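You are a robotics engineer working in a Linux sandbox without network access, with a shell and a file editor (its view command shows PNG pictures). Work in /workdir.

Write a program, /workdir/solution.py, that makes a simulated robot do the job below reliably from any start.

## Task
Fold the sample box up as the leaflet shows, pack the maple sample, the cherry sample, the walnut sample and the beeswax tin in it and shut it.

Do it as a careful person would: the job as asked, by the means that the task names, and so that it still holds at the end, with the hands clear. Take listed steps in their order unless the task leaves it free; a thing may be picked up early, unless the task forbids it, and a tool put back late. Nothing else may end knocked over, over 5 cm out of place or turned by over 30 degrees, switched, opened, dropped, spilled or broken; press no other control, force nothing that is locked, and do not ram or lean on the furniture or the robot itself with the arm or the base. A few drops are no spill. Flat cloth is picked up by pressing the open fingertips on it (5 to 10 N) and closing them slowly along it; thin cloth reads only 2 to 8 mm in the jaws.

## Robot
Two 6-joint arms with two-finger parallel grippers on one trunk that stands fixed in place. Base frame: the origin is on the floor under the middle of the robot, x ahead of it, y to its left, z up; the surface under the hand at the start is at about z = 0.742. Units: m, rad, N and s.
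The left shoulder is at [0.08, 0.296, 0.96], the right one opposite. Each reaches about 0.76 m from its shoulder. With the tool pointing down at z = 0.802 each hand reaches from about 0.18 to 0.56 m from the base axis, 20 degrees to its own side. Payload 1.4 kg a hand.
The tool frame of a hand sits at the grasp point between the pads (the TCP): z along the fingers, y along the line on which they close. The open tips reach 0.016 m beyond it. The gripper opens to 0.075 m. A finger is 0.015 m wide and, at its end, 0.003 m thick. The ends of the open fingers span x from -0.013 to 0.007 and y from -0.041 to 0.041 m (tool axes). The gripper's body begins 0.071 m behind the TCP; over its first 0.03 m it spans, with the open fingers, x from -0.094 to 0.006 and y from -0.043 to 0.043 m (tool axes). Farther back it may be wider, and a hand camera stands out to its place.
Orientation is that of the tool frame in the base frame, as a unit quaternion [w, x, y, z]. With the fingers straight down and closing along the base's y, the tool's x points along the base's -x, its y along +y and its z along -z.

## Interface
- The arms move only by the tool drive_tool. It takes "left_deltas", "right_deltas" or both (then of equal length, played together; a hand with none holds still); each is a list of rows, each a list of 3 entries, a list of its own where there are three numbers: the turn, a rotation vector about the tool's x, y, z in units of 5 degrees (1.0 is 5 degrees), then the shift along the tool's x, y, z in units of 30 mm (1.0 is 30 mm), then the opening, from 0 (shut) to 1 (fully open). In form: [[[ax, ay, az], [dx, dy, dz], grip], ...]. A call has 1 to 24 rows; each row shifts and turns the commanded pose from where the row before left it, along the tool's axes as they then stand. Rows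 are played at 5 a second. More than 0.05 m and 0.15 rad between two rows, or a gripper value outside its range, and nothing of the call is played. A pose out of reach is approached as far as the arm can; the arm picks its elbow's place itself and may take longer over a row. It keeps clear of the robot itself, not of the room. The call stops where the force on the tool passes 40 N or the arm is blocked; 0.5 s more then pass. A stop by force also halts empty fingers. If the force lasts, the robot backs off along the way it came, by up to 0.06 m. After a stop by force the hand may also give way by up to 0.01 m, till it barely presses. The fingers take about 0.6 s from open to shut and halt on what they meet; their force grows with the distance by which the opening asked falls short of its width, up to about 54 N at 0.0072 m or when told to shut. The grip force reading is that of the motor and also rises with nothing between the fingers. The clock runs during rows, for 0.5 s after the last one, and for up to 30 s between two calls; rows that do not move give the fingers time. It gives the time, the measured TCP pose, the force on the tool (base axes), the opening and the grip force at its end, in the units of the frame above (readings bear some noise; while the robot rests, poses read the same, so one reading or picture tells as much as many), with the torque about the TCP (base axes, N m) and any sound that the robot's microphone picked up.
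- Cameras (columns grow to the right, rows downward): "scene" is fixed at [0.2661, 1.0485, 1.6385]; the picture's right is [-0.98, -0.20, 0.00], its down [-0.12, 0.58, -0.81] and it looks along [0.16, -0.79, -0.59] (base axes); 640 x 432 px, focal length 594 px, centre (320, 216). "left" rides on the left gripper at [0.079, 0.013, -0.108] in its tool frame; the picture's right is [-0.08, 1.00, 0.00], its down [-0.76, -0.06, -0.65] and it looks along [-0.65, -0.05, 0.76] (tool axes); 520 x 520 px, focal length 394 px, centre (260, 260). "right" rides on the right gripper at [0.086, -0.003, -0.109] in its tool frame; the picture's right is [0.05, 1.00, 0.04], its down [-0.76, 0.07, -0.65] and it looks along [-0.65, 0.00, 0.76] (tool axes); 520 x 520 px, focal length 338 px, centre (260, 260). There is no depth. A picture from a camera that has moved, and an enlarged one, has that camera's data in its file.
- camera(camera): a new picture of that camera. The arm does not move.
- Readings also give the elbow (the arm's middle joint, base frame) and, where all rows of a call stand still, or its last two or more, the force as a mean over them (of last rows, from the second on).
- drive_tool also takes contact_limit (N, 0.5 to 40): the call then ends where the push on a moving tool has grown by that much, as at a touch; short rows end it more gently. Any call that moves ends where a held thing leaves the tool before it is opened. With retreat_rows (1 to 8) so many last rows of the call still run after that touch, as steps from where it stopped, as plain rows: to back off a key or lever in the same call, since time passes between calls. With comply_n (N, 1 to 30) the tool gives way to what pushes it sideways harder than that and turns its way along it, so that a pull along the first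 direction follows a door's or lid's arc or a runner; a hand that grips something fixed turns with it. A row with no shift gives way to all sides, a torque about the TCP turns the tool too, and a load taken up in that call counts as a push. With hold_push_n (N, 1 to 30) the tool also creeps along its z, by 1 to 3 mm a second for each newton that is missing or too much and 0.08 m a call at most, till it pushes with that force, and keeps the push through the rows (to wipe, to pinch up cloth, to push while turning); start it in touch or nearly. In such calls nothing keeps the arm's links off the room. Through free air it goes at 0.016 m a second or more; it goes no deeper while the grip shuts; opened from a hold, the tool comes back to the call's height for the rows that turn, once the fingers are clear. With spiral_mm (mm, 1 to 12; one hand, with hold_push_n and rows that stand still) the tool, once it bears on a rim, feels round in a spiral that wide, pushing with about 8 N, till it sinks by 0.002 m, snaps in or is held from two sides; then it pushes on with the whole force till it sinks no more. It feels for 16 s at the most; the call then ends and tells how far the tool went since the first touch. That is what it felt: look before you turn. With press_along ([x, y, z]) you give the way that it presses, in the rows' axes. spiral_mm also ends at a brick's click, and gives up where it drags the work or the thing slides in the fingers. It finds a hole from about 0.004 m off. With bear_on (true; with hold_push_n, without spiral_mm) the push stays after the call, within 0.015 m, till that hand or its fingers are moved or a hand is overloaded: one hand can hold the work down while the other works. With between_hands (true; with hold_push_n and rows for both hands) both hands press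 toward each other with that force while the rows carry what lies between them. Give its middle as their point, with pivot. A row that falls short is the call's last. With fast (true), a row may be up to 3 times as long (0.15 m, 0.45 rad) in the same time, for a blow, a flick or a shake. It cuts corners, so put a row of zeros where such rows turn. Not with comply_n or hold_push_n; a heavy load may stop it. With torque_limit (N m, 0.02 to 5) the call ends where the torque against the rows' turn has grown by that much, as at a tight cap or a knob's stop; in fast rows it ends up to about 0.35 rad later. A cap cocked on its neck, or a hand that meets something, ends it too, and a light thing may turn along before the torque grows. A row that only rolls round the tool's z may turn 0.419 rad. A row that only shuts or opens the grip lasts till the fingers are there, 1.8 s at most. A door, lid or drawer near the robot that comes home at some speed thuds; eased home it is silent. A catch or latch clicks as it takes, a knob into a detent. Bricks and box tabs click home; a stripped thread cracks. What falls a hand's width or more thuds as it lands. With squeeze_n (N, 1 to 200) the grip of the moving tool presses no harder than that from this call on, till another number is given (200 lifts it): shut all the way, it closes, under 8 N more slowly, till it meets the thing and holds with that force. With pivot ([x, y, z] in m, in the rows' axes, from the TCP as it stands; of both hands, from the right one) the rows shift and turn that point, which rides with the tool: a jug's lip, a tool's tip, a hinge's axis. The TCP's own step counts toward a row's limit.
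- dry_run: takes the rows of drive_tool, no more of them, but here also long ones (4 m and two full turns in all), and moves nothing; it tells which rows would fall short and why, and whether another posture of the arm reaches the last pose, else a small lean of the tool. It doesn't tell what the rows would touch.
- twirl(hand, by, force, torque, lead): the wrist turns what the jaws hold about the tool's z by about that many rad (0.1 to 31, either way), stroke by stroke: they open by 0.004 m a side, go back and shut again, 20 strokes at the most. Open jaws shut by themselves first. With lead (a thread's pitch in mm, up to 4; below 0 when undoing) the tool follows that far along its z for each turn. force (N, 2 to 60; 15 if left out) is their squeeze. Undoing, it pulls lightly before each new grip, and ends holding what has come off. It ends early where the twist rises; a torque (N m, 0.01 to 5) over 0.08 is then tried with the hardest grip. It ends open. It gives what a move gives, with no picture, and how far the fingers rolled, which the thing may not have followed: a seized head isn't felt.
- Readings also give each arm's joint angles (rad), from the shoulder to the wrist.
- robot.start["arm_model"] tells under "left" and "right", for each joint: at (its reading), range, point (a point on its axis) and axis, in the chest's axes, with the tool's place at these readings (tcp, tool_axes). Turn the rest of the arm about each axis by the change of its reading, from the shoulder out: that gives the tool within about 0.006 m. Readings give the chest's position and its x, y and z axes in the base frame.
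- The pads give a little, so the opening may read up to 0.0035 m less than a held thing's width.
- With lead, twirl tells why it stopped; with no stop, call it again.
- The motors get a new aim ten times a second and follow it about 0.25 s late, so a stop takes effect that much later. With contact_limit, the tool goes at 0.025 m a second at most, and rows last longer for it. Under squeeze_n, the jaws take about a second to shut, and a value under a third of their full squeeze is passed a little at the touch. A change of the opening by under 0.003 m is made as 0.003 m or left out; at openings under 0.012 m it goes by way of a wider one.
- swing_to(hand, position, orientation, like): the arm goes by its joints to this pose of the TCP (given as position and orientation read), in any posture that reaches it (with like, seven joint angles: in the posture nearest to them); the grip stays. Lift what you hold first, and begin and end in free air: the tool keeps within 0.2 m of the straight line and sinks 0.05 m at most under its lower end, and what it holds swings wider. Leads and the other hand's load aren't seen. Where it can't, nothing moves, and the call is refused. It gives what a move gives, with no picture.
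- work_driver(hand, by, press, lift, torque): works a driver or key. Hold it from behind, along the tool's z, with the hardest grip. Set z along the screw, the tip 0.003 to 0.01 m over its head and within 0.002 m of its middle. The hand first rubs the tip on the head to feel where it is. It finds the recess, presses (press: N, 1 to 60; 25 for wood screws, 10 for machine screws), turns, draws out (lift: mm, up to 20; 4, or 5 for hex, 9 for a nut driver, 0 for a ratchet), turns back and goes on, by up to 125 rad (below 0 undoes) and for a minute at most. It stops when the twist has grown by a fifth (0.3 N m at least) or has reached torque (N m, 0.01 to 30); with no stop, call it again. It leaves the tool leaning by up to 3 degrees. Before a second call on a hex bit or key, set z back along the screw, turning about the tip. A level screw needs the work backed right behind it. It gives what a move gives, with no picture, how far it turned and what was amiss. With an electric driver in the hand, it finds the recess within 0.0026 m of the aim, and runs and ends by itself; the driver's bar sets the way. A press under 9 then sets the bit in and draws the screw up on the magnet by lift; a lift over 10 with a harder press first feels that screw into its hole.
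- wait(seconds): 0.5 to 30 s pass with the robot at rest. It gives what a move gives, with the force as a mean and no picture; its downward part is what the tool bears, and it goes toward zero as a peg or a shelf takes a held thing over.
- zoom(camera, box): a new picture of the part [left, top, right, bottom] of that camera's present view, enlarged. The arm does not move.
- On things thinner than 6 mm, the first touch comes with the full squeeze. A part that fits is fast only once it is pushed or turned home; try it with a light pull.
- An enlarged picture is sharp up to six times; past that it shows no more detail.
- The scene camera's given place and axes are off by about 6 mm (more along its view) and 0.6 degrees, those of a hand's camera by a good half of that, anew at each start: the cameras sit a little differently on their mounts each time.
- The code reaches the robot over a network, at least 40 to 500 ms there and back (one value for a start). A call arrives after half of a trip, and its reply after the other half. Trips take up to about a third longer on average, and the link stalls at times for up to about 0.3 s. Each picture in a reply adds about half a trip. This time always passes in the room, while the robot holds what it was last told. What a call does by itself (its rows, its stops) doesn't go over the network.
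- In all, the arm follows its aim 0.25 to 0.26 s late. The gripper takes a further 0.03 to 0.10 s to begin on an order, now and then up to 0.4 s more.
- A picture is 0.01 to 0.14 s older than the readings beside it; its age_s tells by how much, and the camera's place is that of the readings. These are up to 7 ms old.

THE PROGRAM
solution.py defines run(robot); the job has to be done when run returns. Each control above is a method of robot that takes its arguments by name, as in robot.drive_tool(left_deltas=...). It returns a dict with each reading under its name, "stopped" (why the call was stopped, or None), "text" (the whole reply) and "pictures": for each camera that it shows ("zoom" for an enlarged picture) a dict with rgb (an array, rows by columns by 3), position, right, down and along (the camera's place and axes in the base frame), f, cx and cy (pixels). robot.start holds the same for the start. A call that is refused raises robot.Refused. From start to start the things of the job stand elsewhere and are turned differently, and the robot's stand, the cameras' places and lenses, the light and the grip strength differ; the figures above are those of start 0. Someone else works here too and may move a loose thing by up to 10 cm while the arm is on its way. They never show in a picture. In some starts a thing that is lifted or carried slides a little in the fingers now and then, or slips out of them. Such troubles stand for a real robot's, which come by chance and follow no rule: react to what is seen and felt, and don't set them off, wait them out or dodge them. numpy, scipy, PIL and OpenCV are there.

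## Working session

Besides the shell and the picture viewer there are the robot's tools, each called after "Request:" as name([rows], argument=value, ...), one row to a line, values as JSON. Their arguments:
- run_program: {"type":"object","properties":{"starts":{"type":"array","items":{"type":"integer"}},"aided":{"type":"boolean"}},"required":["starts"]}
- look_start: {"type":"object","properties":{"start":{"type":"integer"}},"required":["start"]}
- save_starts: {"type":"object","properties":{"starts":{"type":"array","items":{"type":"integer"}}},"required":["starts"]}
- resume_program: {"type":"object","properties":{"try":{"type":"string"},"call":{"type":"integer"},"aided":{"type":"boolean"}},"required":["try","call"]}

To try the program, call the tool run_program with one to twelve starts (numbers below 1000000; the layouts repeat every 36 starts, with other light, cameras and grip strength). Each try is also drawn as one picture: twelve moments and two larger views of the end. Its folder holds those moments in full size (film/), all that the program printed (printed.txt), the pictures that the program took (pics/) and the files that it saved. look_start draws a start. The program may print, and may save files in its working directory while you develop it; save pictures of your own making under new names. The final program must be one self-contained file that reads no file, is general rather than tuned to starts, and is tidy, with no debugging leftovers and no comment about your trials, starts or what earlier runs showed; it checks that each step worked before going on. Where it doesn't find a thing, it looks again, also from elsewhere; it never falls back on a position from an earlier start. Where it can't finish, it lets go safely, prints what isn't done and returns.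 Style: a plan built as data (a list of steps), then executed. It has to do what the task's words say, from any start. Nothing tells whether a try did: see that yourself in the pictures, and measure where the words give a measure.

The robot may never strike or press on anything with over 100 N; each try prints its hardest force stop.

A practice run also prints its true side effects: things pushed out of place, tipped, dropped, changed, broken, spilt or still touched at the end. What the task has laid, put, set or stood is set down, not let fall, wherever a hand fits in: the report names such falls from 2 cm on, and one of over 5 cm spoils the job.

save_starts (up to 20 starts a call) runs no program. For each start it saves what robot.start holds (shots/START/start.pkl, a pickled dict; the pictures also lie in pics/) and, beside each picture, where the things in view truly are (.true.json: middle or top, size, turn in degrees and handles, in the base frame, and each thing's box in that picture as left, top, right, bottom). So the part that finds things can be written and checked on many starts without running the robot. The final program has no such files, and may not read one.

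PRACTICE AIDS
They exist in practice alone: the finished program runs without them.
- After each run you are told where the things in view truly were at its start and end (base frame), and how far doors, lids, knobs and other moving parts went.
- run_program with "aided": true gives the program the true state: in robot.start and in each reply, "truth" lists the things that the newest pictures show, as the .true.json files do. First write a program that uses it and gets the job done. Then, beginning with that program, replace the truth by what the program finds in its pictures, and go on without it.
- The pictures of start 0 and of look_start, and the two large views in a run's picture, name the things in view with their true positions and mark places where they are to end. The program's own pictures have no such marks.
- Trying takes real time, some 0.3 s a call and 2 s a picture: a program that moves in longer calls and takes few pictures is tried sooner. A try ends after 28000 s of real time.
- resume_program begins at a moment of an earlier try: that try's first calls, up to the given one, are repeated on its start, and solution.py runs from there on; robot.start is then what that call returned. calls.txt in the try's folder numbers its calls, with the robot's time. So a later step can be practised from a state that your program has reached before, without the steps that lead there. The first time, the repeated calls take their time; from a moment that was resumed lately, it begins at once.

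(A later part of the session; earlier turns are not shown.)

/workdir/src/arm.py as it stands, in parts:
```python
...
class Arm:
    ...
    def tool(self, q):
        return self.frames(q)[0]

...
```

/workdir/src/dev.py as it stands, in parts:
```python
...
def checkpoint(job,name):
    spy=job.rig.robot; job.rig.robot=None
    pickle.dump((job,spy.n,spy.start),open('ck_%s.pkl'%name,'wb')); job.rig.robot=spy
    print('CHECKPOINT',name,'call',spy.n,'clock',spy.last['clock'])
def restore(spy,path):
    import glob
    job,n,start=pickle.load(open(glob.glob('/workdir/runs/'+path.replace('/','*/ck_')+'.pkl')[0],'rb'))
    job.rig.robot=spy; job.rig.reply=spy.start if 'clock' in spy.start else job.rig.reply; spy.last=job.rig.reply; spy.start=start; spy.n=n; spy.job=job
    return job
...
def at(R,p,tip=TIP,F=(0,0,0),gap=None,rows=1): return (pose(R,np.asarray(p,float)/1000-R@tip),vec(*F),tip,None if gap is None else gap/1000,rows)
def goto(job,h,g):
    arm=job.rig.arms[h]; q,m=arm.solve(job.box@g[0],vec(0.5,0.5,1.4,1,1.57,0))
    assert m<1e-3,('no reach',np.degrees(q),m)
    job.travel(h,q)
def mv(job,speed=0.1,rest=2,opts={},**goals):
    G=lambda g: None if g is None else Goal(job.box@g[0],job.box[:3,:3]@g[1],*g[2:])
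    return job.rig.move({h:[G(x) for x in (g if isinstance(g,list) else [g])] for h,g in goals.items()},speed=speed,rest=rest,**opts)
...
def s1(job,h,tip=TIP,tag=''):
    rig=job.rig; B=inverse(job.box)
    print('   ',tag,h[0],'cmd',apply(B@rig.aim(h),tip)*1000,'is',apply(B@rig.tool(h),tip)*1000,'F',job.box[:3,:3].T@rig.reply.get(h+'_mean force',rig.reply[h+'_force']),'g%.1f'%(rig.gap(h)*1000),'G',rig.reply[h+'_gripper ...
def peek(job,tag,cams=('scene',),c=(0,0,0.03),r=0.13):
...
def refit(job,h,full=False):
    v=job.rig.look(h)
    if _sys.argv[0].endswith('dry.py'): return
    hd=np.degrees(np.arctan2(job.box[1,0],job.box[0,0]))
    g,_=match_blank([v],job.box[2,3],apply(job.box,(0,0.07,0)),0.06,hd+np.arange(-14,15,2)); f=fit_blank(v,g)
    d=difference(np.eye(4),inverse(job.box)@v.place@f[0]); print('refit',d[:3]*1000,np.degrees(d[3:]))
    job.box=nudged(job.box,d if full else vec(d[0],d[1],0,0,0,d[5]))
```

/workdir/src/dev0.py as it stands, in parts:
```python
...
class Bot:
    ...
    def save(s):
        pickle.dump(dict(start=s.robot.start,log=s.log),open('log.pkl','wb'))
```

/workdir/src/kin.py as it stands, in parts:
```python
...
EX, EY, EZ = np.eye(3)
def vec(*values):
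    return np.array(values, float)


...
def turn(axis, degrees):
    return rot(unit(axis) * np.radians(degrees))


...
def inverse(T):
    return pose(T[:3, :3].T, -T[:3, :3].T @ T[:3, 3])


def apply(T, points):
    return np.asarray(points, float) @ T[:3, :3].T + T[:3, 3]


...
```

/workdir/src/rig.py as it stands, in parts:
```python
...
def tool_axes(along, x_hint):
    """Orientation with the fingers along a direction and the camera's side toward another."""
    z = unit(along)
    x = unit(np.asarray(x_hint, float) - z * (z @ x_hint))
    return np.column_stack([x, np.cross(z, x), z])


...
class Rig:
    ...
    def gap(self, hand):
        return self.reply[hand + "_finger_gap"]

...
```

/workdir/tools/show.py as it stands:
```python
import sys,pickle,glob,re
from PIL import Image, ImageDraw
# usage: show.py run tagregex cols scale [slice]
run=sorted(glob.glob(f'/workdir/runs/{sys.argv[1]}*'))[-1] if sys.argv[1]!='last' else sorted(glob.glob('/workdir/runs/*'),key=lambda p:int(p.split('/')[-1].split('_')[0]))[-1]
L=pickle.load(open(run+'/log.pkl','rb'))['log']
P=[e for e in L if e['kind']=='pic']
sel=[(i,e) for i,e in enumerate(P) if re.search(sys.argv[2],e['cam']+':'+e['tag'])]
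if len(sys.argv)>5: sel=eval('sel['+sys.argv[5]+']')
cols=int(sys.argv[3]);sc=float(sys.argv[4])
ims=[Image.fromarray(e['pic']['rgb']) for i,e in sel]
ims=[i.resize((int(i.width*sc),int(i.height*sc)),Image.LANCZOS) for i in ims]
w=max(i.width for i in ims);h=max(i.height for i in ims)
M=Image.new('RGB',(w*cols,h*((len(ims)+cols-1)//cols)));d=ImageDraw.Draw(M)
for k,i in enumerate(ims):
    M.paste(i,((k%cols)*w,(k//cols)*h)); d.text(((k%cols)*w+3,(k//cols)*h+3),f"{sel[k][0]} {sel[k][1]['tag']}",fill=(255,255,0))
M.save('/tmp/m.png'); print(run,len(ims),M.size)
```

```bash
cd /workdir && cat > exp/e5.py <<'E'
def main(spy):
    job=restore(spy,'019/near'); rig=job.rig; h='right'
    R0=tool_axes((0,0,-1),EY); sg=np.sign(R0[0,1])
    inner=lambda g:vec(-0.001,-sg*g/2000,0.016); outer=lambda g:vec(-0.001,sg*g/2000,0.016)
    A=lambda roll,u,w,g,F=0,gap=None,rows=1:at(turn(EY,-roll)@R0,(u,0,w),inner(g),(0,0,-F),g if gap is None else gap,rows)
    def go(T,t='',**k): mv(job,**{h:T},speed=0.05,**k); g=rig.gap(h)*1000; s1(job,h,inner(g),t); print('            outer',apply(inverse(job.box)@rig.tool(h),outer(g))*1000,'T',job.box[:3,:3].T@rig.reply[h+'_wrist_torque']*100)
    S=lambda t:peek(job,t,(h,))
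    goto(job,h,A(-2,79,30,75))
    go([A(-2.5,79,-1,75,rows=3),A(-2.5,79,2,75,14)]); S('down'); checkpoint(job,'down')
    def K(th,a):
        x,z=a+51*np.cos(np.radians(th)),51*np.sin(np.radians(th))-3
        g=np.hypot(x,z); return A(np.degrees(np.arctan2(z,x)),96.5-a,2,g,14,gap=g-2,rows=1)
    go(K(0,15)); S('sq')
    go([K(10,12),K(20,9)]); a=S('20')
    if a['right side']<5: return
    go([K(30,7),K(40,5)]); S('40')
    checkpoint(job,'40')
    g=K(40,5); go(at(g[0][:3,:3],(91,0,2),inner(62),(0,0,-5),62,2)); S('open')
    go(A(25,90,60,75)); S('away')
    spy.wait(seconds=10); S('10s')
    spy.wait(seconds=20); S('30s'); checkpoint(job,'away')
E
./mk e5 d
```

```text
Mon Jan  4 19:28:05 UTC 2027
DRY OK
```

Request:
resume_program(try="019_start2", call=70, aided=true)

```text
start 2: the program ran to its end; ended at 149 s after 7 calls; force stops 0; side effects: sample box is still touched; picture: runs/021_start2/film.png
truly, at the start (base frame, m): sample box middle [0.441, -0.019, 0.737], turned -159.0 degrees; maple sample middle [0.522, 0.287, 0.744], turned 90.0 degrees; sample box inside top [0.442, -0.02, 0.739], turned -159.0 degrees; cherry sample middle [0.386, 0.282, 0.744], turned -52.0 degrees; walnut sample middle [0.685, 0.321, 0.744], turned 93.0 degrees; beeswax tin middle [0.312, -0.243, 0.745], turned -84.0 degrees; sample box right side middle [0.327, -0.062, 0.737], turned to 0.0 degrees (shut 90.0, open 0.0); sample box right front ear middle [0.289, 0.039, 0.737], turned to -0.0 degrees (shut 90.0, open 0.0); sample box inner wall middle [0.383, 0.135, 0.737], turned to -0.0 degrees (shut 90.0, open 0.0); sample box wall top middle [0.393, 0.109, 0.737], turned to -0.0 degrees (shut 90.0, open 0.0); sample box right back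 ear middle [0.365, -0.162, 0.737], turned to 0.0 degrees (shut 90.0, open 0.0); sample box front wall middle [0.403, 0.082, 0.737], turned to -0.0 degrees (shut 90.0, open 0.0); sample box left front ear middle [0.517, 0.125, 0.737], turned to -0.0 degrees (shut 90.0, open 0.0); sample box back wall middle [0.479, -0.119, 0.737], turned to -0.0 degrees (shut 90.0, open 0.0); sample box right lid wing middle [0.412, -0.257, 0.737], turned to 0.0 degrees (shut 90.0, open 0.0); sample box left side middle [0.555, 0.025, 0.737], turned to 0.0 degrees (shut 90.0, open 0.0)
truly, at the end (base frame, m): sample box middle [0.397, -0.105, 0.737], turned -156.0 degrees; maple sample middle [0.522, 0.287, 0.744], turned 90.0 degrees; cherry sample middle [0.386, 0.282, 0.744], turned -52.0 degrees; walnut sample middle [0.685, 0.321, 0.744], turned 93.0 degrees; beeswax tin middle [0.279, -0.261, 0.745], turned -93.0 degrees; sample box right side middle [0.285, -0.154, 0.737], turned to 0.0 degrees (shut 90.0, open 0.0); sample box right front ear middle [0.242, -0.056, 0.737], turned to -0.0 degrees (shut 90.0, open 0.0); sample box right back ear middle [0.328, -0.252, 0.737], turned to 0.0 degrees (shut 90.0, open 0.0); sample box front wall middle [0.354, -0.007, 0.737], turned to 0.0 degrees (shut 90.0, open 0.0); sample box back wall middle [0.44, -0.204, 0.737], turned to 0.0 degrees (shut 90.0, open 0.0); sample box wall top middle [0.343, 0.019, 0.737], turned to -0.0 degrees (shut 90.0, open 0.0); sample box inner wall middle [0.332, 0.046, 0.737], turned to -0.0 degrees (shut 90.0, open 0.0); sample box right lid wing middle [0.38, -0.345, 0.737], turned to 0.0 degrees (shut 90.0, open 0.0); sample box left side middle [0.509, -0.057, 0.737], turned to 0.0 degrees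 (shut 90.0, open 0.0); sample box lid middle [0.481, -0.297, 0.737], turned to -0.0 degrees (shut 90.0, open 0.0); sample box left front ear middle [0.466, 0.042, 0.737], turned to 0.0 degrees (shut 90.0, open 0.0)
truly, parts that move: sample box right side turns from 90 (shut) to 0 (open) degrees: 0 at the start, 0 to 0.1 on the way, 0 at the end; sample box right front ear turns from 90 (shut) to 0 (open) degrees: -0 at the start, -0 to -0 on the way, -0 at the end; sample box inner wall turns from 90 (shut) to 0 (open) degrees: -0 at the start, -0 to -0 on the way, -0 at the end; sample box wall top turns from 90 (shut) to 0 (open) degrees: -0 at the start, -0 to -0 on the way, -0 at the end; sample box right back ear turns from 90 (shut) to 0 (open) degrees: 0 at the start, 0 to 0 on the way, 0 at the end; sample box front wall turns from 90 (shut) to 0 (open) degrees: -0 at the start, -0 to -0 on the way, 0 at the end; sample box left front ear turns from 90 (shut) to 0 (open) degrees: -0 at the start, -0 to -0 on the way, 0 at the end; sample box back wall turns from 90 (shut) to 0 (open) degrees: -0 at the start, -0 to -0 on the way, 0 at the end
down:  box [0.396, -0.106, 0.737] -156.0 tilt 0
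CHECKPOINT down call 73 clock 143.9
     r cmd [81.3 -0.   2. ] is [83.7  0.2  3.3] F [ 2.3  0.6 16.2] g66.5 G 11.5 dR [-0.2 -0.4 -0.1]
            outer [150.2   0.1   0.7] T [-8.4 71.2  5. ]
[75] sq:  box [0.395, -0.106, 0.737] -156.0 tilt 0
     r cmd [88.7 -0.   2.3] is [87.8 -2.   3. ] F [ 3.3 -1.1 14.1] g56.2 G 0.0 dR [-0.3  0.5  0.1]
            outer [142.4  -1.8  16.4] T [ 1.2 50.7 -4. ]
[77] 20:  box [0.397, -0.105, 0.737] -156.0 tilt 0
.............................................................................................................................................................................................................................................................................................................................................................................................................................................................................................................................................................................................................................................................................................................................................................................................................................................................................................................................................................................................................................................................................................................................................................................................................................................................................................................................................................................................................................................................................................................................................................................................................................................................................................................................................................................................................................................................................................................................................................................................................................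...................................................
```

```bash
cd /workdir && ./out 60
```

```text
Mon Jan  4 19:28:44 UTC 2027
/workdir/runs/021_start2
     r cmd [79.3 -0.   2. ] is [80.8  0.1  3.1] F [-0.1  0.4 15.2] g74.5 G 0.0 dR [-0.2 -0.5 -0.1]
            outer [155.3  -0.1   0.5] T [-10.1  12.   -2. ]
[73] down:  box [0.396, -0.106, 0.737] -156.0 tilt 0
CHECKPOINT down call 73 clock 143.9
     r cmd [81.3 -0.   2. ] is [83.7  0.2  3.3] F [ 2.3  0.6 16.2] g66.5 G 11.5 dR [-0.2 -0.4 -0.1]
            outer [150.2   0.1   0.7] T [-8.4 71.2  5. ]
[75] sq:  box [0.395, -0.106, 0.737] -156.0 tilt 0
     r cmd [88.7 -0.   2.3] is [87.8 -2.   3. ] F [ 3.3 -1.1 14.1] g56.2 G 0.0 dR [-0.3  0.5  0.1]
            outer [142.4  -1.8  16.4] T [ 1.2 50.7 -4. ]
[77] 20:  box [0.397, -0.105, 0.737] -156.0 tilt 0
```

```bash
cd /workdir && python3 tools/show.py last 'down|sq|20' 3 1; ls runs/021_start2/film; python3 -c "
from PIL import Image
a=Image.open('/tmp/m.png'); import glob
f=sorted(glob.glob('/workdir/runs/021_start2/film/*'))
b=Image.open(f[-1]); print(f[-1],b.size)
M=Image.new('RGB',(1040+b.width,max(520,b.height))); M.paste(a,(0,0)); M.paste(b,(1040,0)); M.save('/tmp/m.png')"
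```

```text
/workdir/runs/021_start2 3 (1560, 520)
00_137s.png
01_137s.png
02_137s.png
03_146s.png
04_146s.png
05_146s.png
06_146s.png
07_146s.png
08_146s.png
09_149s.png
10_149s.png
11_149s.png
/workdir/runs/021_start2/film/11_149s.png (640, 400)
```

View /tmp/m.png

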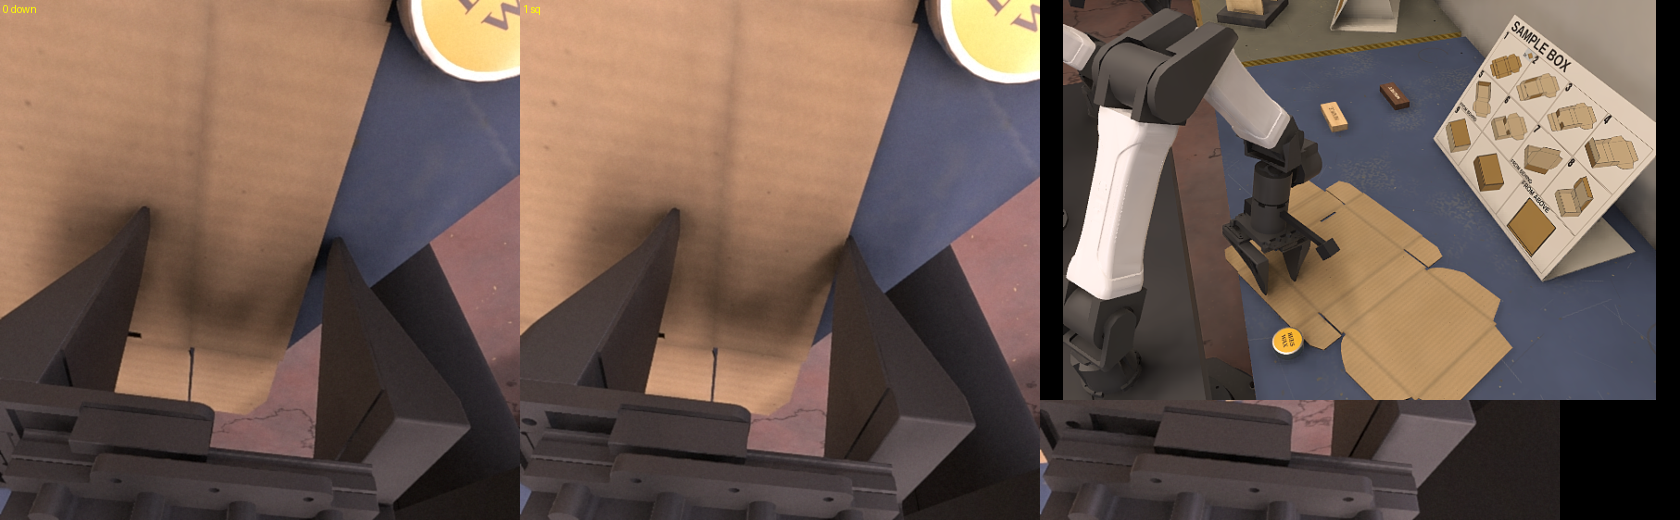

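```bash
cd /workdir && cat > exp/e6.py <<'E'
def main(spy):
    job=restore(spy,'021/down'); rig=job.rig; h='right'
    R0=tool_axes((0,0,-1),EY); sg=np.sign(R0[0,1])
    inner=lambda g:vec(-0.001,-sg*g/2000,0.016); outer=lambda g:vec(-0.001,sg*g/2000,0.016)
    A=lambda roll,u,w,g,F=0,gap=None,rows=1:at(turn(EY,-roll)@R0,(u,0,w),inner(g),(0,0,-F),g if gap is None else gap,rows)
    def where(): g=rig.gap(h)*1000; B=inverse(job.box)@rig.tool(h); return apply(B,inner(g))*1000,apply(B,outer(g))*1000,g
    def go(T,t='',**k):
        mv(job,**{h:T},speed=0.05,**k); i,o,g=where()
        print('   in',i,'out',o,'g%.1f G%.1f'%(g,rig.reply[h+'_gripper_force']),'F',job.box[:3,:3].T@rig.reply[h+'_mean force'],'T%.2f'%(job.box[:3,:3].T@rig.reply[h+'_wrist_torque'])[1],end=' ')
    S=lambda t:peek(job,t,(h,))
    for n in (7.5,10,5):
        rig.arms[h].grip=0
        go(A(-2.5,81,2,68,16,gap=0,rows=5),opts=dict(squeeze_n=min(n,7.5))); S('sq')
        if n>8: go(A(-2.5,81,2,68,16,gap=0,rows=2),opts=dict(squeeze_n=n)); S('sq2')
        i,o,g0=where(); a=g0-51
        def K(th,gap=0,F=16):
            x,z=a+51*np.cos(np.radians(th)),51*np.sin(np.radians(th))-3
            return A(np.degrees(np.arctan2(z,x)),i[0]-1,2,np.hypot(x,z),F,gap=gap,rows=3)
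        for th in (4,10,16,24,32,40,48):
            go(K(th)); r=S(str(th))
            if r['right side']<th/3: break
        else:
            checkpoint(job,'48')
            go(K(48,68,5)); S('open')
            go(A(25,90,60,75)); S('away')
            spy.wait(seconds=10); S('10s')
            spy.wait(seconds=20); S('30s'); checkpoint(job,'away'); return
        go(A(5,85,15,rig.gap(h)*1000)); go(A(-2,20,110,75)); refit(job,h)
        go([A(-2.5,79,15,75),A(-2.5,79,-1,75,rows=3),A(-2.5,79,2,75,14)]); S('down')
E
./mk e6
```

```text
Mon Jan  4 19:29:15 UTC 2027
```

Request:
resume_program(try="021_start2", call=73, aided=true)

```text
start 2: the program ran to its end; ended at 218 s after 44 calls; force stops 0; side effects: sample box is still touched; picture: runs/022_start2/film.png
truly, at the start (base frame, m): sample box middle [0.441, -0.019, 0.737], turned -159.0 degrees; maple sample middle [0.522, 0.287, 0.744], turned 90.0 degrees; sample box inside top [0.442, -0.02, 0.739], turned -159.0 degrees; cherry sample middle [0.386, 0.282, 0.744], turned -52.0 degrees; walnut sample middle [0.685, 0.321, 0.744], turned 93.0 degrees; beeswax tin middle [0.312, -0.243, 0.745], turned -84.0 degrees; sample box right side middle [0.327, -0.062, 0.737], turned to 0.0 degrees (shut 90.0, open 0.0); sample box right front ear middle [0.289, 0.039, 0.737], turned to -0.0 degrees (shut 90.0, open 0.0); sample box inner wall middle [0.383, 0.135, 0.737], turned to -0.0 degrees (shut 90.0, open 0.0); sample box wall top middle [0.393, 0.109, 0.737], turned to -0.0 degrees (shut 90.0, open 0.0); sample box right back ear middle [0.365, -0.162, 0.737], turned to 0.0 degrees (shut 90.0, open 0.0); sample box front wall middle [0.403, 0.082, 0.737], turned to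 -0.0 degrees (shut 90.0, open 0.0); sample box left front ear middle [0.517, 0.125, 0.737], turned to -0.0 degrees (shut 90.0, open 0.0); sample box back wall middle [0.479, -0.119, 0.737], turned to -0.0 degrees (shut 90.0, open 0.0); sample box right lid wing middle [0.412, -0.257, 0.737], turned to 0.0 degrees (shut 90.0, open 0.0); sample box left side middle [0.555, 0.025, 0.737], turned to 0.0 degrees (shut 90.0, open 0.0)
truly, at the end (base frame, m): sample box middle [0.382, -0.109, 0.737], turned -155.0 degrees; maple sample middle [0.522, 0.287, 0.744], turned 90.0 degrees; sample box inside top [0.383, -0.11, 0.739], turned -155.0 degrees; cherry sample middle [0.386, 0.282, 0.744], turned -52.0 degrees; walnut sample middle [0.685, 0.321, 0.744], turned 93.0 degrees; beeswax tin middle [0.27, -0.265, 0.745], turned -92.0 degrees; sample box right side middle [0.272, -0.161, 0.739], turned to 4.3 degrees (shut 90.0, open 0.0); sample box right front ear middle [0.226, -0.063, 0.739], turned to 0.0 degrees (shut 90.0, open 0.0); sample box right back ear middle [0.318, -0.257, 0.739], turned to 0.0 degrees (shut 90.0, open 0.0); sample box front wall middle [0.337, -0.012, 0.737], turned to 0.0 degrees (shut 90.0, open 0.0); sample box back wall middle [0.428, -0.206, 0.737], turned to 0.0 degrees (shut 90.0, open 0.0); sample box wall top middle [0.324, 0.015, 0.737], turned to 0.0 degrees (shut 90.0, open 0.0); sample box inner wall middle [0.312, 0.04, 0.737], turned to -0.0 degrees (shut 90.0, open 0.0); sample box right lid wing middle [0.372, -0.348, 0.737], turned to 0.0 degrees (shut 90.0, open 0.0); sample box left side middle [0.493, -0.057, 0.737], turned to 0.0 degrees (shut 90.0, open 0.0); sample box lid middle [0.472, -0.298, 0.737], turned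 to -0.0 degrees (shut 90.0, open 0.0)
truly, parts that move: sample box right side turns from 90 (shut) to 0 (open) degrees: 0 at the start, 0 to 15.6 on the way, 4.3 at the end; sample box right front ear turns from 90 (shut) to 0 (open) degrees: -0 at the start, -0 to -0 on the way, 0 at the end; sample box inner wall turns from 90 (shut) to 0 (open) degrees: -0 at the start, -0 to -0 on the way, -0 at the end; sample box wall top turns from 90 (shut) to 0 (open) degrees: -0 at the start, -0 to -0 on the way, 0 at the end; sample box right back ear turns from 90 (shut) to 0 (open) degrees: 0 at the start, 0 to 0 on the way, 0 at the end; sample box front wall turns from 90 (shut) to 0 (open) degrees: -0 at the start, -0 to 0.1 on the way, 0 at the end; sample box left front ear turns from 90 (shut) to 0 (open) degrees: -0 at the start, -0 to -0 on the way, 0 at the end; sample box back wall turns from 90 (shut) to 0 (open) degrees: -0 at the start, -0 to -0 on the way, 0 at the end
-1,75,rows=3),A(-2.5,79,2,75,14)]); S('down')
    ~~^^^^^^^^^^^^^^^^^^^^^^^^^^^^^^^^^^^^^^^^^^^^^^^^^^^^^^^^^^^^^^^
  File "solution.py", line 861, in go
    print('   in',i,'out',o,'g%.1f G%.1f'%(g,rig.reply[h+'_gripper_force']),'F',job.box[:3,:3].T@rig.reply[h+'_mean force'],'T%.2f'%(job.box[:3,:3].T@rig.reply[h+'_wrist_torque'])[1],end=' ')
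                                                                                                 ~~~~~~~~~^^^^^^^^^^^^^^^^^
KeyError: 'right_mean force'
................................................................................................................................................................................................................................................................................................................................................................................................................................................................................................................................................................................................................................................................................................................................................................................................................................................................................................................................................................................................................................................................................................................................................................................................................................................................................................................................................................................................................................................................................................................................................................................................................................................................................................................................................................................................................................................................................................................................................................................................................................................................................
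```

```bash
cd /workdir && ./out 60
```

```text
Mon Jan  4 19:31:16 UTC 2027
/workdir/runs/022_start2
   in [83.6 -0.4  3. ] out [151.2  -0.4   0.5] g67.6 G7.1 F [-0.7  0.1 18.5] T0.44 [75] sq:  box [0.395, -0.106, 0.737] -156.0 tilt 0
   in [83.6  0.   3. ] out [151.2  -0.1   3. ] g67.6 G6.5 F [ 3.3 -0.7 16. ] T0.78 [77] 4: rs=2.7 box [0.395, -0.106, 0.737] -156.0 tilt 0
   in [82.1 -0.7  2.8] out [149.3  -0.8   7.8] g67.3 G5.6 F [ 3.8 -1.5 17.1] T0.92 [79] 10: rs=8.8 box [0.395, -0.106, 0.737] -156.0 tilt 0
   in [84.1 -3.1  2.9] out [132.6  -2.5   9.6] g49.0 G0.0 F [ 1.8 -0.1 16.1] T0.54 [81] 16:  box [0.393, -0.106, 0.737] -156.0 tilt 0
   in [86.7  0.5 13.1] out [135.1   0.4  17.5] g48.6 G0.0 F [-2.7  0.1 -2.1] T0.05    in [ 23.   -0.8 106.7] out [ 97.8  -0.9 104.7] g74.9 G0.1 F [ 2.4  0.2 -1.8] T0.00 refit [ 5.  -4.  -2.8] [-0.1  0.4  0.9]
   in [80.7 -0.3  3. ] out [155.1  -0.2   0.4] g74.5 G0.0 F [-2.1  1.  14.3] T-0.20 [86] down:  box [0.392, -0.107, 0.737] -156.0 tilt 0
   in [85.4 -0.3  2.9] out [150.4  -0.2   0.6] g65.0 G10.6 F [ 0.9  0.5 17.7] T0.78 [88] sq:  box [0.39, -0.107, 0.737] -156.0 tilt 0
   in [85.4 -0.3  2.9] out [150.4  -0.2   0.6] g65.0 G10.4 F [ 0.7  0.5 18. ] T0.72 [90] sq2:  box [0.39, -0.107, 0.737] -156.0 tilt 0
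   in [85.5 -0.3  3.1] out [150.1  -0.2   2.9] g64.6 G10.4 F [ 3.2 -0.5 16.3] T0.75 [92] 4: rs=2.8 box [0.39, -0.107, 0.737] -156.0 tilt 0
   in [84.4 -1.5  3.1] out [148.5  -1.2   8. ] g64.2 G8.5 F [ 4.4 -0.7 16.6] T0.75 [94] 10: rs=8.9 box [0.39, -0.107, 0.737] -156.0 tilt 0
   in [84.  -1.6  2.8] out [147.   -1.4  12.9] g63.8 G6.6 F [ 4.2 -0.2 16. ] T0.79 [96] 16: rs=15 box [0.39, -0.107, 0.737] -156.0 tilt 0
   in [85.6 -3.3  2.9] out [126.9  -2.7  13.3] g42.6 G0.1 F [ 1.6 -0.  14.9] T0.46 [98] 24: rs=2.5 box [0.389, -0.107, 0.737] -155.0 tilt 0
   in [87.   1.1 13.9] out [129.    1.1  17.8] g42.2 G0.1 F [-2.7 -0.2 -1.2] T-0.03    in [ 22.3  -2.2 107.7] out [ 97.1  -2.4 105.7] g74.9 G0.0 F [ 0.1 -0.5 -1.2] T0.06 refit [3.4 2.2 1. ] [0.3 0.2 0.5]
   in [80.5 -0.6  3.2] out [155.3  -0.2   0.4] g74.9 G0.1 F [-4.6  0.2 15. ] T-0.51 [103] down: rs=2.5 box [0.388, -0.108, 0.737] -155.0 tilt 0
   in [83.2 -0.5  3.1] out [152.4  -0.1   0.6] g69.2 G3.7 F [-0.6  0.1 16.8] T0.36 [105] sq: rs=2.5 box [0.386, -0.108, 0.737] -155.0 tilt 0
   in [86.6 -1.   3. ] out [150.4  -0.6   3.2] g63.8 G8.7 F [ 2.8 -0.2 16.7] T0.73 [107] 4: rs=4.6 box [0.387, -0.108, 0.737] -155.0 tilt 0
   in [85.3 -1.3  3.1] out [148.7  -0.9   7.9] g63.5 G7.9 F [ 3.7 -0.7 16. ] T0.70 [109] 10: rs=9.8 box [0.387, -0.108, 0.737] -155.0 tilt 0
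   in [84.8 -1.9  3. ] out [147.5  -1.4  12.6] g63.5 G6.1 F [ 3.6  0.3 15.7] T0.70 [111] 16: rs=15.6 box [0.387, -0.108, 0.737] -155.0 tilt 0
   in [88.5 -2.8  2.8] out [119.6  -2.3   9.8] g31.9 G0.1 F [ 0.6 -0.2 14.6] T0.38 [113] 24: rs=4.3 box [0.384, -0.108, 0.737] -155.0 tilt 0
   in [86.7  0.2 14.1] out [118.1   0.2  17. ] g31.5 G0.1 F [-3.5  0.1 -1. ] T0.00    in [ 24.   -1.8 106.1] out [ 98.9  -1.7 104.3] g74.9 G0.1 F [ 0.1 -0.4 -2.6] T0.00 refit [ 6.6 -3.  -0.7] [0.1 0.1 0.6]
   [117] right hand out of reach, approached as far as the arm can: row 20 (row 20: the arm would meet the robot's body; short by 0.007 m and 0.017 rad)
Traceback (most recent call last):
  File "solution.py", line 808, in run
    try: main(spy)
         ~~~~^^^^^
  File "solution.py", line 881, in main
    go([A(-2.5,79,15,75),A(-2.5,79,-1,75,rows=3),A(-2.5,79,2,75,14)]); S('down')
    ~~^^^^^^^^^^^^^^^^^^^^^^^^^^^^^^^^^^^^^^^^^^^^^^^^^^^^^^^^^^^^^^^
  File "solution.py", line 861, in go
    print('   in',i,'out',o,'g%.1f G%.1f'%(g,rig.reply[h+'_gripper_force']),'F',job.box[:3,:3].T@rig.reply[h+'_mean force'],'T%.2f'%(job.box[:3,:3].T@rig.reply[h+'_wrist_torque'])[1],end=' ')
                                                                                                 ~~~~~~~~~^^^^^^^^^^^^^^^^^
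KeyError: 'right_mean force'
```

```bash
cd /workdir
cat > exp/e6.py <<'E'
def main(spy):
    job=restore(spy,'009/survey'); rig=job.rig; h='right'
    R0=tool_axes((0,0,-1),EY); sg=np.sign(R0[0,1]); V=70
    inner=lambda g:vec(-0.001,-sg*g/2000,0.016); outer=lambda g:vec(-0.001,sg*g/2000,0.016)
    A=lambda roll,u,w,g,F=0,gap=None,rows=1:at(turn(EY,-roll)@R0,(u,V,w),inner(g),(0,0,-F),g if gap is None else gap,rows)
    def where(): g=rig.gap(h)*1000; B=inverse(job.box)@rig.tool(h); return apply(B,inner(g))*1000,apply(B,outer(g))*1000,g
    def go(T,t='',**k):
        mv(job,**{h:T},speed=0.05,**k); i,o,g=where()
        print('   in',i,'out',o,'g%.1f G%.1f'%(g,rig.reply[h+'_gripper_force']),'F',job.box[:3,:3].T@rig.reply[h+'_force'],'T%.2f'%(job.box[:3,:3].T@rig.reply[h+'_wrist_torque'])[1],end=' ')
    S=lambda t:peek(job,t,(h,))
    goto(job,h,A(-2,92,30,60))
    go([A(-3,92,-1,60,rows=3),A(-3,92,2,60,14)]); S('down')
    rig.arms[h].grip=0
    go(A(-3,93,2,54,16,gap=0,rows=7),opts=dict(squeeze_n=7.9)); S('sq')
    i,o,g0=where(); g0=max(g0,52); a=g0-51
    def K(th,gap=0,F=16):
        x,z=a+51*np.cos(np.radians(th)),51*np.sin(np.radians(th))-3
        return A(np.degrees(np.arctan2(z,x)),93,2,np.hypot(x,z),F,gap=gap,rows=3)
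    for th in (8,20,30,36):
        go(K(th)); r=S(str(th))
        if r['right side']<th/3: return
    go(K(36,62,5)); S('open')
    go(A(20,92,40,70)); S('away')
    spy.wait(seconds=20); S('20s')
    RL=tool_axes((0.1,0.35,-1),-EY)
    goto(job,'left',at(RL,(30,-50,40))); mv(job,left=[at(RL,(30,-50,2)),at(RL,(30,-50,2),F=(0,0,-12))])
    checkpoint(job,'away')
    R=tool_axes((-0.2,0,-1),EY)
    P=lambda a,r:at(R,(96.5+5+r*np.cos(np.radians(a)),60,r*np.sin(np.radians(a))),gap=0)
    go([at(R,(165,60,40),gap=0),at(R,(160,60,5))]); S('beside')
    go([at(R,(146,60,5)),P(25,42),P(45,40)]); S('45')
    for top in (70,90,105,120,135):
        go([P(top-20,38),P(top,38)]); S('push%d'%top); s1(job,h)
        go([P(top-20,38),P(top-45,40)]); S('rel')
        if top in(90,120): spy.wait(seconds=20); S('20s')
    checkpoint(job,'end')
E
./mk e6 d
```

```text
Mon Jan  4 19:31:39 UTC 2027
DRY FAIL Traceback (most recent call last): | try: main(spy) | File "solution.py", line 872, in main | sol.Failure: the right hand can't reach its way
    go(K(th)); r=S(str(th))
    ~~^^^^^^^
```

```bash
cd /workdir && sed -i "s#009/survey#018/near#; s/V=70/V=20/" exp/e6.py && ./mk e6 d
```

```text
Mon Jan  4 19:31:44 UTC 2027
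DRY OK
```

Request:
resume_program(try="018_start2", call=62, aided=true)

```text
start 2: the program ran to its end; ended at 139 s after 9 calls; force stops 0; side effects: sample box right side is still touched; picture: runs/023_start2/film.png
truly, at the start (base frame, m): sample box middle [0.441, -0.019, 0.737], turned -159.0 degrees; maple sample middle [0.522, 0.287, 0.744], turned 90.0 degrees; sample box inside top [0.442, -0.02, 0.739], turned -159.0 degrees; cherry sample middle [0.386, 0.282, 0.744], turned -52.0 degrees; walnut sample middle [0.685, 0.321, 0.744], turned 93.0 degrees; beeswax tin middle [0.312, -0.243, 0.745], turned -84.0 degrees; sample box right side middle [0.327, -0.062, 0.737], turned to 0.0 degrees (shut 90.0, open 0.0); sample box right front ear middle [0.289, 0.039, 0.737], turned to -0.0 degrees (shut 90.0, open 0.0); sample box inner wall middle [0.383, 0.135, 0.737], turned to -0.0 degrees (shut 90.0, open 0.0); sample box wall top middle [0.393, 0.109, 0.737], turned to -0.0 degrees (shut 90.0, open 0.0); sample box right back ear middle [0.365, -0.162, 0.737], turned to 0.0 degrees (shut 90.0, open 0.0); sample box front wall middle [0.403, 0.082, 0.737], turned to -0.0 degrees (shut 90.0, open 0.0); sample box left front ear middle [0.517, 0.125, 0.737], turned to -0.0 degrees (shut 90.0, open 0.0); sample box back wall middle [0.479, -0.119, 0.737], turned to -0.0 degrees (shut 90.0, open 0.0); sample box right lid wing middle [0.412, -0.257, 0.737], turned to 0.0 degrees (shut 90.0, open 0.0); sample box left side middle [0.555, 0.025, 0.737], turned to 0.0 degrees (shut 90.0, open 0.0)
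truly, at the end (base frame, m): sample box middle [0.417, -0.097, 0.737], turned -157.0 degrees; maple sample middle [0.522, 0.287, 0.744], turned 90.0 degrees; cherry sample middle [0.386, 0.282, 0.744], turned -52.0 degrees; walnut sample middle [0.685, 0.321, 0.744], turned 93.0 degrees; beeswax tin middle [0.3, -0.251, 0.745], turned -94.0 degrees; sample box right side middle [0.305, -0.144, 0.738], turned to 0.9 degrees (shut 90.0, open 0.0); sample box right back ear middle [0.347, -0.243, 0.738], turned to 0.0 degrees (shut 90.0, open 0.0); sample box right front ear middle [0.263, -0.045, 0.738], turned to 0.0 degrees (shut 90.0, open 0.0); sample box back wall middle [0.459, -0.196, 0.737], turned to 0.0 degrees (shut 90.0, open 0.0); sample box front wall middle [0.375, 0.002, 0.737], turned to 0.0 degrees (shut 90.0, open 0.0); sample box wall top middle [0.364, 0.029, 0.737], turned to 0.0 degrees (shut 90.0, open 0.0); sample box right lid wing middle [0.397, -0.336, 0.737], turned to 0.0 degrees (shut 90.0, open 0.0); sample box inner wall middle [0.353, 0.055, 0.737], turned to 0.0 degrees (shut 90.0, open 0.0); sample box lid middle [0.499, -0.289, 0.737], turned to -0.0 degrees (shut 90.0, open 0.0); sample box left side middle [0.53, -0.049, 0.737], turned to 0.0 degrees (shut 90.0, open 0.0); sample box left back ear middle [0.571, -0.147, 0.737], turned to 0.0 degrees (shut 90.0, open 0.0)
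truly, parts that move: sample box right side turns from 90 (shut) to 0 (open) degrees: 0 at the start, 0 to 7 on the way, 0.9 at the end; sample box right front ear turns from 90 (shut) to 0 (open) degrees: -0 at the start, -0 to -0 on the way, 0 at the end; sample box inner wall turns from 90 (shut) to 0 (open) degrees: -0 at the start, -0 to -0 on the way, 0 at the end; sample box wall top turns from 90 (shut) to 0 (open) degrees: -0 at the start, -0 to -0 on the way, 0 at the end; sample box right back ear turns from 90 (shut) to 0 (open) degrees: 0 at the start, 0 to 0 on the way, 0 at the end; sample box front wall turns from 90 (shut) to 0 (open) degrees: -0 at the start, -0 to -0 on the way, 0 at the end; sample box left front ear turns from 90 (shut) to 0 (open) degrees: -0 at the start, -0 to -0 on the way, -0 at the end; sample box back wall turns from 90 (shut) to 0 (open) degrees: -0 at the start, -0 to -0 on the way, 0 at the end
9.7 G0.0 F [-1.8  0.3 14.7] T-0.26 [65] down:  box [0.418, -0.097, 0.737] -157.0 tilt 0
   in [94.7 20.9  3.1] out [149.8  20.8   0.7] g55.1 G5.3 F [ 1.8  0.7 17.6] T0.73 [67] sq:  box [0.418, -0.097, 0.737] -157.0 tilt 0
   in [95.6 19.   2.7] out [147.6  19.1   6.4] g52.1 G6.8 F [ 2.5 -1.2 16.5] T0.56 [69] 8: rs=7 box [0.418, -0.097, 0.737] -157.0 tilt 0
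   in [99.2 16.9  2.6] out [134.9  17.2  12. ] g36.9 G0.1 F [ 0.   1.1 13.3] T0.30 [71] 20: rs=0.8 box [0.419, -0.097, 0.737] -157.0 tilt 0
................................................................................................................................................................................................................................................................................................................................................................................................................................................................................................................................................................................................................................................................................................................................................................................................................................................................................................................................................................................................................................................................................................................................................................................................................................................................................................................................................................................................................................................................................................................................................................................................................................................................................................................................................................................................................................................................................................................................................................................................................................................................................
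```

```bash
cd /workdir && ./out 60
```

```text
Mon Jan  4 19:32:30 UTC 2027
/workdir/runs/023_start2
   in [93.1 20.1  3.1] out [152.8  20.2   0.4] g59.7 G0.0 F [-1.8  0.3 14.7] T-0.26 [65] down:  box [0.418, -0.097, 0.737] -157.0 tilt 0
   in [94.7 20.9  3.1] out [149.8  20.8   0.7] g55.1 G5.3 F [ 1.8  0.7 17.6] T0.73 [67] sq:  box [0.418, -0.097, 0.737] -157.0 tilt 0
   in [95.6 19.   2.7] out [147.6  19.1   6.4] g52.1 G6.8 F [ 2.5 -1.2 16.5] T0.56 [69] 8: rs=7 box [0.418, -0.097, 0.737] -157.0 tilt 0
   in [99.2 16.9  2.6] out [134.9  17.2  12. ] g36.9 G0.1 F [ 0.   1.1 13.3] T0.30 [71] 20: rs=0.8 box [0.419, -0.097, 0.737] -157.0 tilt 0
```

```bash
cd /workdir && python3 - <<'E'
s=open('exp/e6.py').read()
s=s.replace("S('sq')\n","S('sq')\n    go(A(-3,93,2,54,24,gap=0,rows=5),opts=dict(squeeze_n=15)); S('sq2')\n").replace("gap=0,F=16","gap=0,F=24").replace("(8,20,30,36)","(8,16,24,30,36)")
s=s.replace("A(-2,92,30,60)","A(-2,88,30,64)").replace("[A(-3,92,-1,60,rows=3),A(-3,92,2,60,14)]","[A(-3,88,-1,64,rows=3),A(-3,88,2,64,14)]").replace("93,2,54","89,2,58").replace(",93,2,np",",89,2,np")
open('exp/e6.py','w').write(s)
E
./mk e6 d
```

```text
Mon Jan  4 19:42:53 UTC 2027
DRY OK
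```

Request:
resume_program(try="018_start2", call=62, aided=true)

```text
start 2: the program ran to its end; ended at 147 s after 15 calls; force stops 0; side effects: sample box is still touched; picture: runs/024_start2/film.png
truly, at the start (base frame, m): sample box middle [0.441, -0.019, 0.737], turned -159.0 degrees; maple sample middle [0.522, 0.287, 0.744], turned 90.0 degrees; sample box inside top [0.442, -0.02, 0.739], turned -159.0 degrees; cherry sample middle [0.386, 0.282, 0.744], turned -52.0 degrees; walnut sample middle [0.685, 0.321, 0.744], turned 93.0 degrees; beeswax tin middle [0.312, -0.243, 0.745], turned -84.0 degrees; sample box right side middle [0.327, -0.062, 0.737], turned to 0.0 degrees (shut 90.0, open 0.0); sample box right front ear middle [0.289, 0.039, 0.737], turned to -0.0 degrees (shut 90.0, open 0.0); sample box inner wall middle [0.383, 0.135, 0.737], turned to -0.0 degrees (shut 90.0, open 0.0); sample box wall top middle [0.393, 0.109, 0.737], turned to -0.0 degrees (shut 90.0, open 0.0); sample box right back ear middle [0.365, -0.162, 0.737], turned to 0.0 degrees (shut 90.0, open 0.0); sample box front wall middle [0.403, 0.082, 0.737], turned to -0.0 degrees (shut 90.0, open 0.0); sample box left front ear middle [0.517, 0.125, 0.737], turned to -0.0 degrees (shut 90.0, open 0.0); sample box back wall middle [0.479, -0.119, 0.737], turned to -0.0 degrees (shut 90.0, open 0.0); sample box right lid wing middle [0.412, -0.257, 0.737], turned to 0.0 degrees (shut 90.0, open 0.0); sample box left side middle [0.555, 0.025, 0.737], turned to 0.0 degrees (shut 90.0, open 0.0)
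truly, at the end (base frame, m): sample box middle [0.417, -0.097, 0.737], turned -156.0 degrees; maple sample middle [0.522, 0.287, 0.744], turned 90.0 degrees; sample box inside top [0.418, -0.098, 0.739], turned -156.0 degrees; cherry sample middle [0.386, 0.282, 0.744], turned -52.0 degrees; walnut sample middle [0.685, 0.321, 0.744], turned 93.0 degrees; beeswax tin middle [0.3, -0.251, 0.745], turned -94.0 degrees; sample box right side middle [0.305, -0.145, 0.741], turned to 9.1 degrees (shut 90.0, open 0.0); sample box right back ear middle [0.348, -0.243, 0.741], turned to 0.0 degrees (shut 90.0, open 0.0); sample box right front ear middle [0.262, -0.047, 0.741], turned to 0.0 degrees (shut 90.0, open 0.0); sample box back wall middle [0.46, -0.195, 0.737], turned to 0.0 degrees (shut 90.0, open 0.0); sample box front wall middle [0.374, 0.002, 0.737], turned to 0.2 degrees (shut 90.0, open 0.0); sample box wall top middle [0.362, 0.028, 0.738], turned to -0.0 degrees (shut 90.0, open 0.0); sample box right lid wing middle [0.399, -0.336, 0.737], turned to 0.0 degrees (shut 90.0, open 0.0); sample box inner wall middle [0.351, 0.054, 0.738], turned to -0.0 degrees (shut 90.0, open 0.0); sample box lid middle [0.5, -0.289, 0.737], turned to -0.0 degrees (shut 90.0, open 0.0); sample box left side middle [0.529, -0.048, 0.737], turned to 0.0 degrees (shut 90.0, open 0.0)
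truly, parts that move: sample box right side turns from 90 (shut) to 0 (open) degrees: 0 at the start, 0 to 24 on the way, 9.1 at the end; sample box right front ear turns from 90 (shut) to 0 (open) degrees: -0 at the start, -0 to -0 on the way, 0 at the end; sample box inner wall turns from 90 (shut) to 0 (open) degrees: -0 at the start, -0 to -0 on the way, -0 at the end; sample box wall top turns from 90 (shut) to 0 (open) degrees: -0 at the start, -0 to -0 on the way, -0 at the end; sample box right back ear turns from 90 (shut) to 0 (open) degrees: 0 at the start, 0 to 0 on the way, 0 at the end; sample box front wall turns from 90 (shut) to 0 (open) degrees: -0 at the start, -0 to 0.2 on the way, 0.2 at the end; sample box left front ear turns from 90 (shut) to 0 (open) degrees: -0 at the start, -0 to -0 on the way, -0 at the end; sample box back wall turns from 90 (shut) to 0 (open) degrees: -0 at the start, -0 to -0 on the way, 0 at the end
 3.6 -0.4 24.7] T0.98 [71] 8: rs=7.6 box [0.417, -0.097, 0.737] -157.0 tilt 0
   in [91.5 19.6  2.4] out [147.   19.7  13.4] g56.6 G12.6 F [ 3.6  0.1 25.4] T1.13 [73] 16: rs=16.1 box [0.417, -0.097, 0.737] -156.0 tilt 0
   in [90.3 19.2  2.4] out [143.4  19.2  19.5] g55.9 G8.8 F [ 2.7  0.4 25.4] T0.89 [75] 24: rs=24 box [0.417, -0.097, 0.737] -156.0 tilt 0
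   in [96.1 18.7  2.2] out [128.6  19.   16. ] g35.3 G0.1 F [-0.7 -0.3 23.4] T0.60 [77] 30: rs=9.1 box [0.417, -0.097, 0.737] -156.0 tilt 0
................................................................................................................................................................................................................................................................................................................................................................................................................................................................................................................................................................................................................................................................................................................................................................................................................................................................................................................................................................................................................................................................................................................................................................................................................................................................................................................................................................................................................................................................................................................................................................................................................................................................................................................................................................................................................................................................................................................................................................................................................................................................................
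```

```bash
cd /workdir && ./out 60
```

```text
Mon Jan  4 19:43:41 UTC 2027
/workdir/runs/024_start2
   in [90.  20.1  3.3] out [153.8  20.2   0.5] g63.8 G0.0 F [-2.1  0.8 14.5] T-0.36 [65] down:  box [0.418, -0.097, 0.737] -157.0 tilt 0
   in [93.5 20.4  3. ] out [150.8  20.5   0.8] g57.4 G9.7 F [ 1.6  0.7 16.6] T0.68 [67] sq:  box [0.417, -0.098, 0.737] -157.0 tilt 0
   in [96.5 21.6  1.7] out [153.9  21.6  -0.1] g57.4 G9.4 F [ 0.9  0.3 25.3] T1.00 [69] sq2:  box [0.417, -0.097, 0.737] -157.0 tilt 0
   in [92.4 20.   2.5] out [149.2  20.    6.4] g57.0 G15.0 F [ 3.6 -0.4 24.7] T0.98 [71] 8: rs=7.6 box [0.417, -0.097, 0.737] -157.0 tilt 0
   in [91.5 19.6  2.4] out [147.   19.7  13.4] g56.6 G12.6 F [ 3.6  0.1 25.4] T1.13 [73] 16: rs=16.1 box [0.417, -0.097, 0.737] -156.0 tilt 0
   in [90.3 19.2  2.4] out [143.4  19.2  19.5] g55.9 G8.8 F [ 2.7  0.4 25.4] T0.89 [75] 24: rs=24 box [0.417, -0.097, 0.737] -156.0 tilt 0
   in [96.1 18.7  2.2] out [128.6  19.   16. ] g35.3 G0.1 F [-0.7 -0.3 23.4] T0.60 [77] 30: rs=9.1 box [0.417, -0.097, 0.737] -156.0 tilt 0
```

```bash
cd /workdir && python3 - <<'E'
s=open('exp/e6.py').read()
s=s.replace("(8,16,24,30,36)","(8,16,24,32,38)").replace("go(K(th)); r=S","go(K(th),opts=dict(squeeze_n=15+th/20)); r=S")
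s=s.replace("        if r['right side']<th/3: return","        if r['right side']<th/2: checkpoint(job,'slip'); return")
open('exp/e6.py','w').write(s)
E
./mk e6 d
```

```text
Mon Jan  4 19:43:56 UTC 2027
DRY OK
```

Request:
resume_program(try="018_start2", call=62, aided=true)

```text
start 2: the program ran to its end; ended at 179 s after 24 calls; force stops 0; side effects: none; picture: runs/025_start2/film.png
truly, at the start (base frame, m): sample box middle [0.441, -0.019, 0.737], turned -159.0 degrees; maple sample middle [0.522, 0.287, 0.744], turned 90.0 degrees; sample box inside top [0.442, -0.02, 0.739], turned -159.0 degrees; cherry sample middle [0.386, 0.282, 0.744], turned -52.0 degrees; walnut sample middle [0.685, 0.321, 0.744], turned 93.0 degrees; beeswax tin middle [0.312, -0.243, 0.745], turned -84.0 degrees; sample box right side middle [0.327, -0.062, 0.737], turned to 0.0 degrees (shut 90.0, open 0.0); sample box right front ear middle [0.289, 0.039, 0.737], turned to -0.0 degrees (shut 90.0, open 0.0); sample box inner wall middle [0.383, 0.135, 0.737], turned to -0.0 degrees (shut 90.0, open 0.0); sample box wall top middle [0.393, 0.109, 0.737], turned to -0.0 degrees (shut 90.0, open 0.0); sample box right back ear middle [0.365, -0.162, 0.737], turned to 0.0 degrees (shut 90.0, open 0.0); sample box front wall middle [0.403, 0.082, 0.737], turned to -0.0 degrees (shut 90.0, open 0.0); sample box left front ear middle [0.517, 0.125, 0.737], turned to -0.0 degrees (shut 90.0, open 0.0); sample box back wall middle [0.479, -0.119, 0.737], turned to -0.0 degrees (shut 90.0, open 0.0); sample box right lid wing middle [0.412, -0.257, 0.737], turned to 0.0 degrees (shut 90.0, open 0.0); sample box left side middle [0.555, 0.025, 0.737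], turned to 0.0 degrees (shut 90.0, open 0.0)
truly, at the end (base frame, m): sample box middle [0.422, -0.096, 0.737], turned -157.0 degrees; maple sample middle [0.522, 0.287, 0.744], turned 90.0 degrees; sample box inside top [0.423, -0.097, 0.739], turned -157.0 degrees; cherry sample middle [0.386, 0.282, 0.744], turned -52.0 degrees; walnut sample middle [0.685, 0.321, 0.744], turned 93.0 degrees; beeswax tin middle [0.301, -0.251, 0.745], turned -94.0 degrees; sample box right side middle [0.31, -0.143, 0.743], turned to 12.4 degrees (shut 90.0, open 0.0); sample box right back ear middle [0.352, -0.241, 0.743], turned to 0.0 degrees (shut 90.0, open 0.0); sample box wall top middle [0.369, 0.03, 0.737], turned to 0.0 degrees (shut 90.0, open 0.0); sample box front wall middle [0.38, 0.003, 0.737], turned to 0.0 degrees (shut 90.0, open 0.0); sample box right front ear middle [0.269, -0.044, 0.743], turned to 0.0 degrees (shut 90.0, open 0.0); sample box inner wall middle [0.358, 0.056, 0.737], turned to 0.0 degrees (shut 90.0, open 0.0); sample box back wall middle [0.464, -0.194, 0.737], turned to -0.0 degrees (shut 90.0, open 0.0); sample box left front ear middle [0.493, 0.051, 0.737], turned to 0.0 degrees (shut 90.0, open 0.0); sample box right lid wing middle [0.402, -0.335, 0.737], turned to 0.0 degrees (shut 90.0, open 0.0); sample box left side middle [0.535, -0.048, 0.737], turned to 0.0 degrees (shut 90.0, open 0.0)
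truly, parts that move: sample box right side turns from 90 (shut) to 0 (open) degrees: 0 at the start, 0 to 34.1 on the way, 12.4 at the end; sample box right front ear turns from 90 (shut) to 0 (open) degrees: -0 at the start, -0 to -0 on the way, 0 at the end; sample box inner wall turns from 90 (shut) to 0 (open) degrees: -0 at the start, -0 to -0 on the way, 0 at the end; sample box wall top turns from 90 (shut) to 0 (open) degrees: -0 at the start, -0 to -0 on the way, 0 at the end; sample box right back ear turns from 90 (shut) to 0 (open) degrees: 0 at the start, 0 to 0 on the way, 0 at the end; sample box front wall turns from 90 (shut) to 0 (open) degrees: -0 at the start, -0 to -0 on the way, 0 at the end; sample box left front ear turns from 90 (shut) to 0 (open) degrees: -0 at the start, -0 to -0 on the way, 0 at the end; sample box back wall turns from 90 (shut) to 0 (open) degrees: -0 at the start, -0 to -0 on the way, -0 at the end
cent call last):
  File "solution.py", line 808, in run
    try: main(spy)
         ~~~~^^^^^
  File "solution.py", line 879, in main
    goto(job,'left',at(RL,(30,-50,40))); mv(job,left=[at(RL,(30,-50,2)),at(RL,(30,-50,2),F=(0,0,-12))])
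    ~~~~^^^^^^^^^^^^^^^^^^^^^^^^^^^^^^^
  File "solution.py", line 819, in goto
    job.travel(h,q)
    ~~~~~~~~~~^^^^^
  File "solution.py", line 702, in travel
    raise Failure(f"the {hand} arm finds no free way")
sol.Failure: the left arm finds no free way
................................................................................................................................................................................................................................................................................................................................................................................................................................................................................................................................................................................................................................................................................................................................................................................................................................................................................................................................................................................................................................................................................................................................................................................................................................................................................................................................................................................................................................................................................................................................................................................................................................................................................................................................................................................................................................................................................................................................................................................................................................................................................
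```

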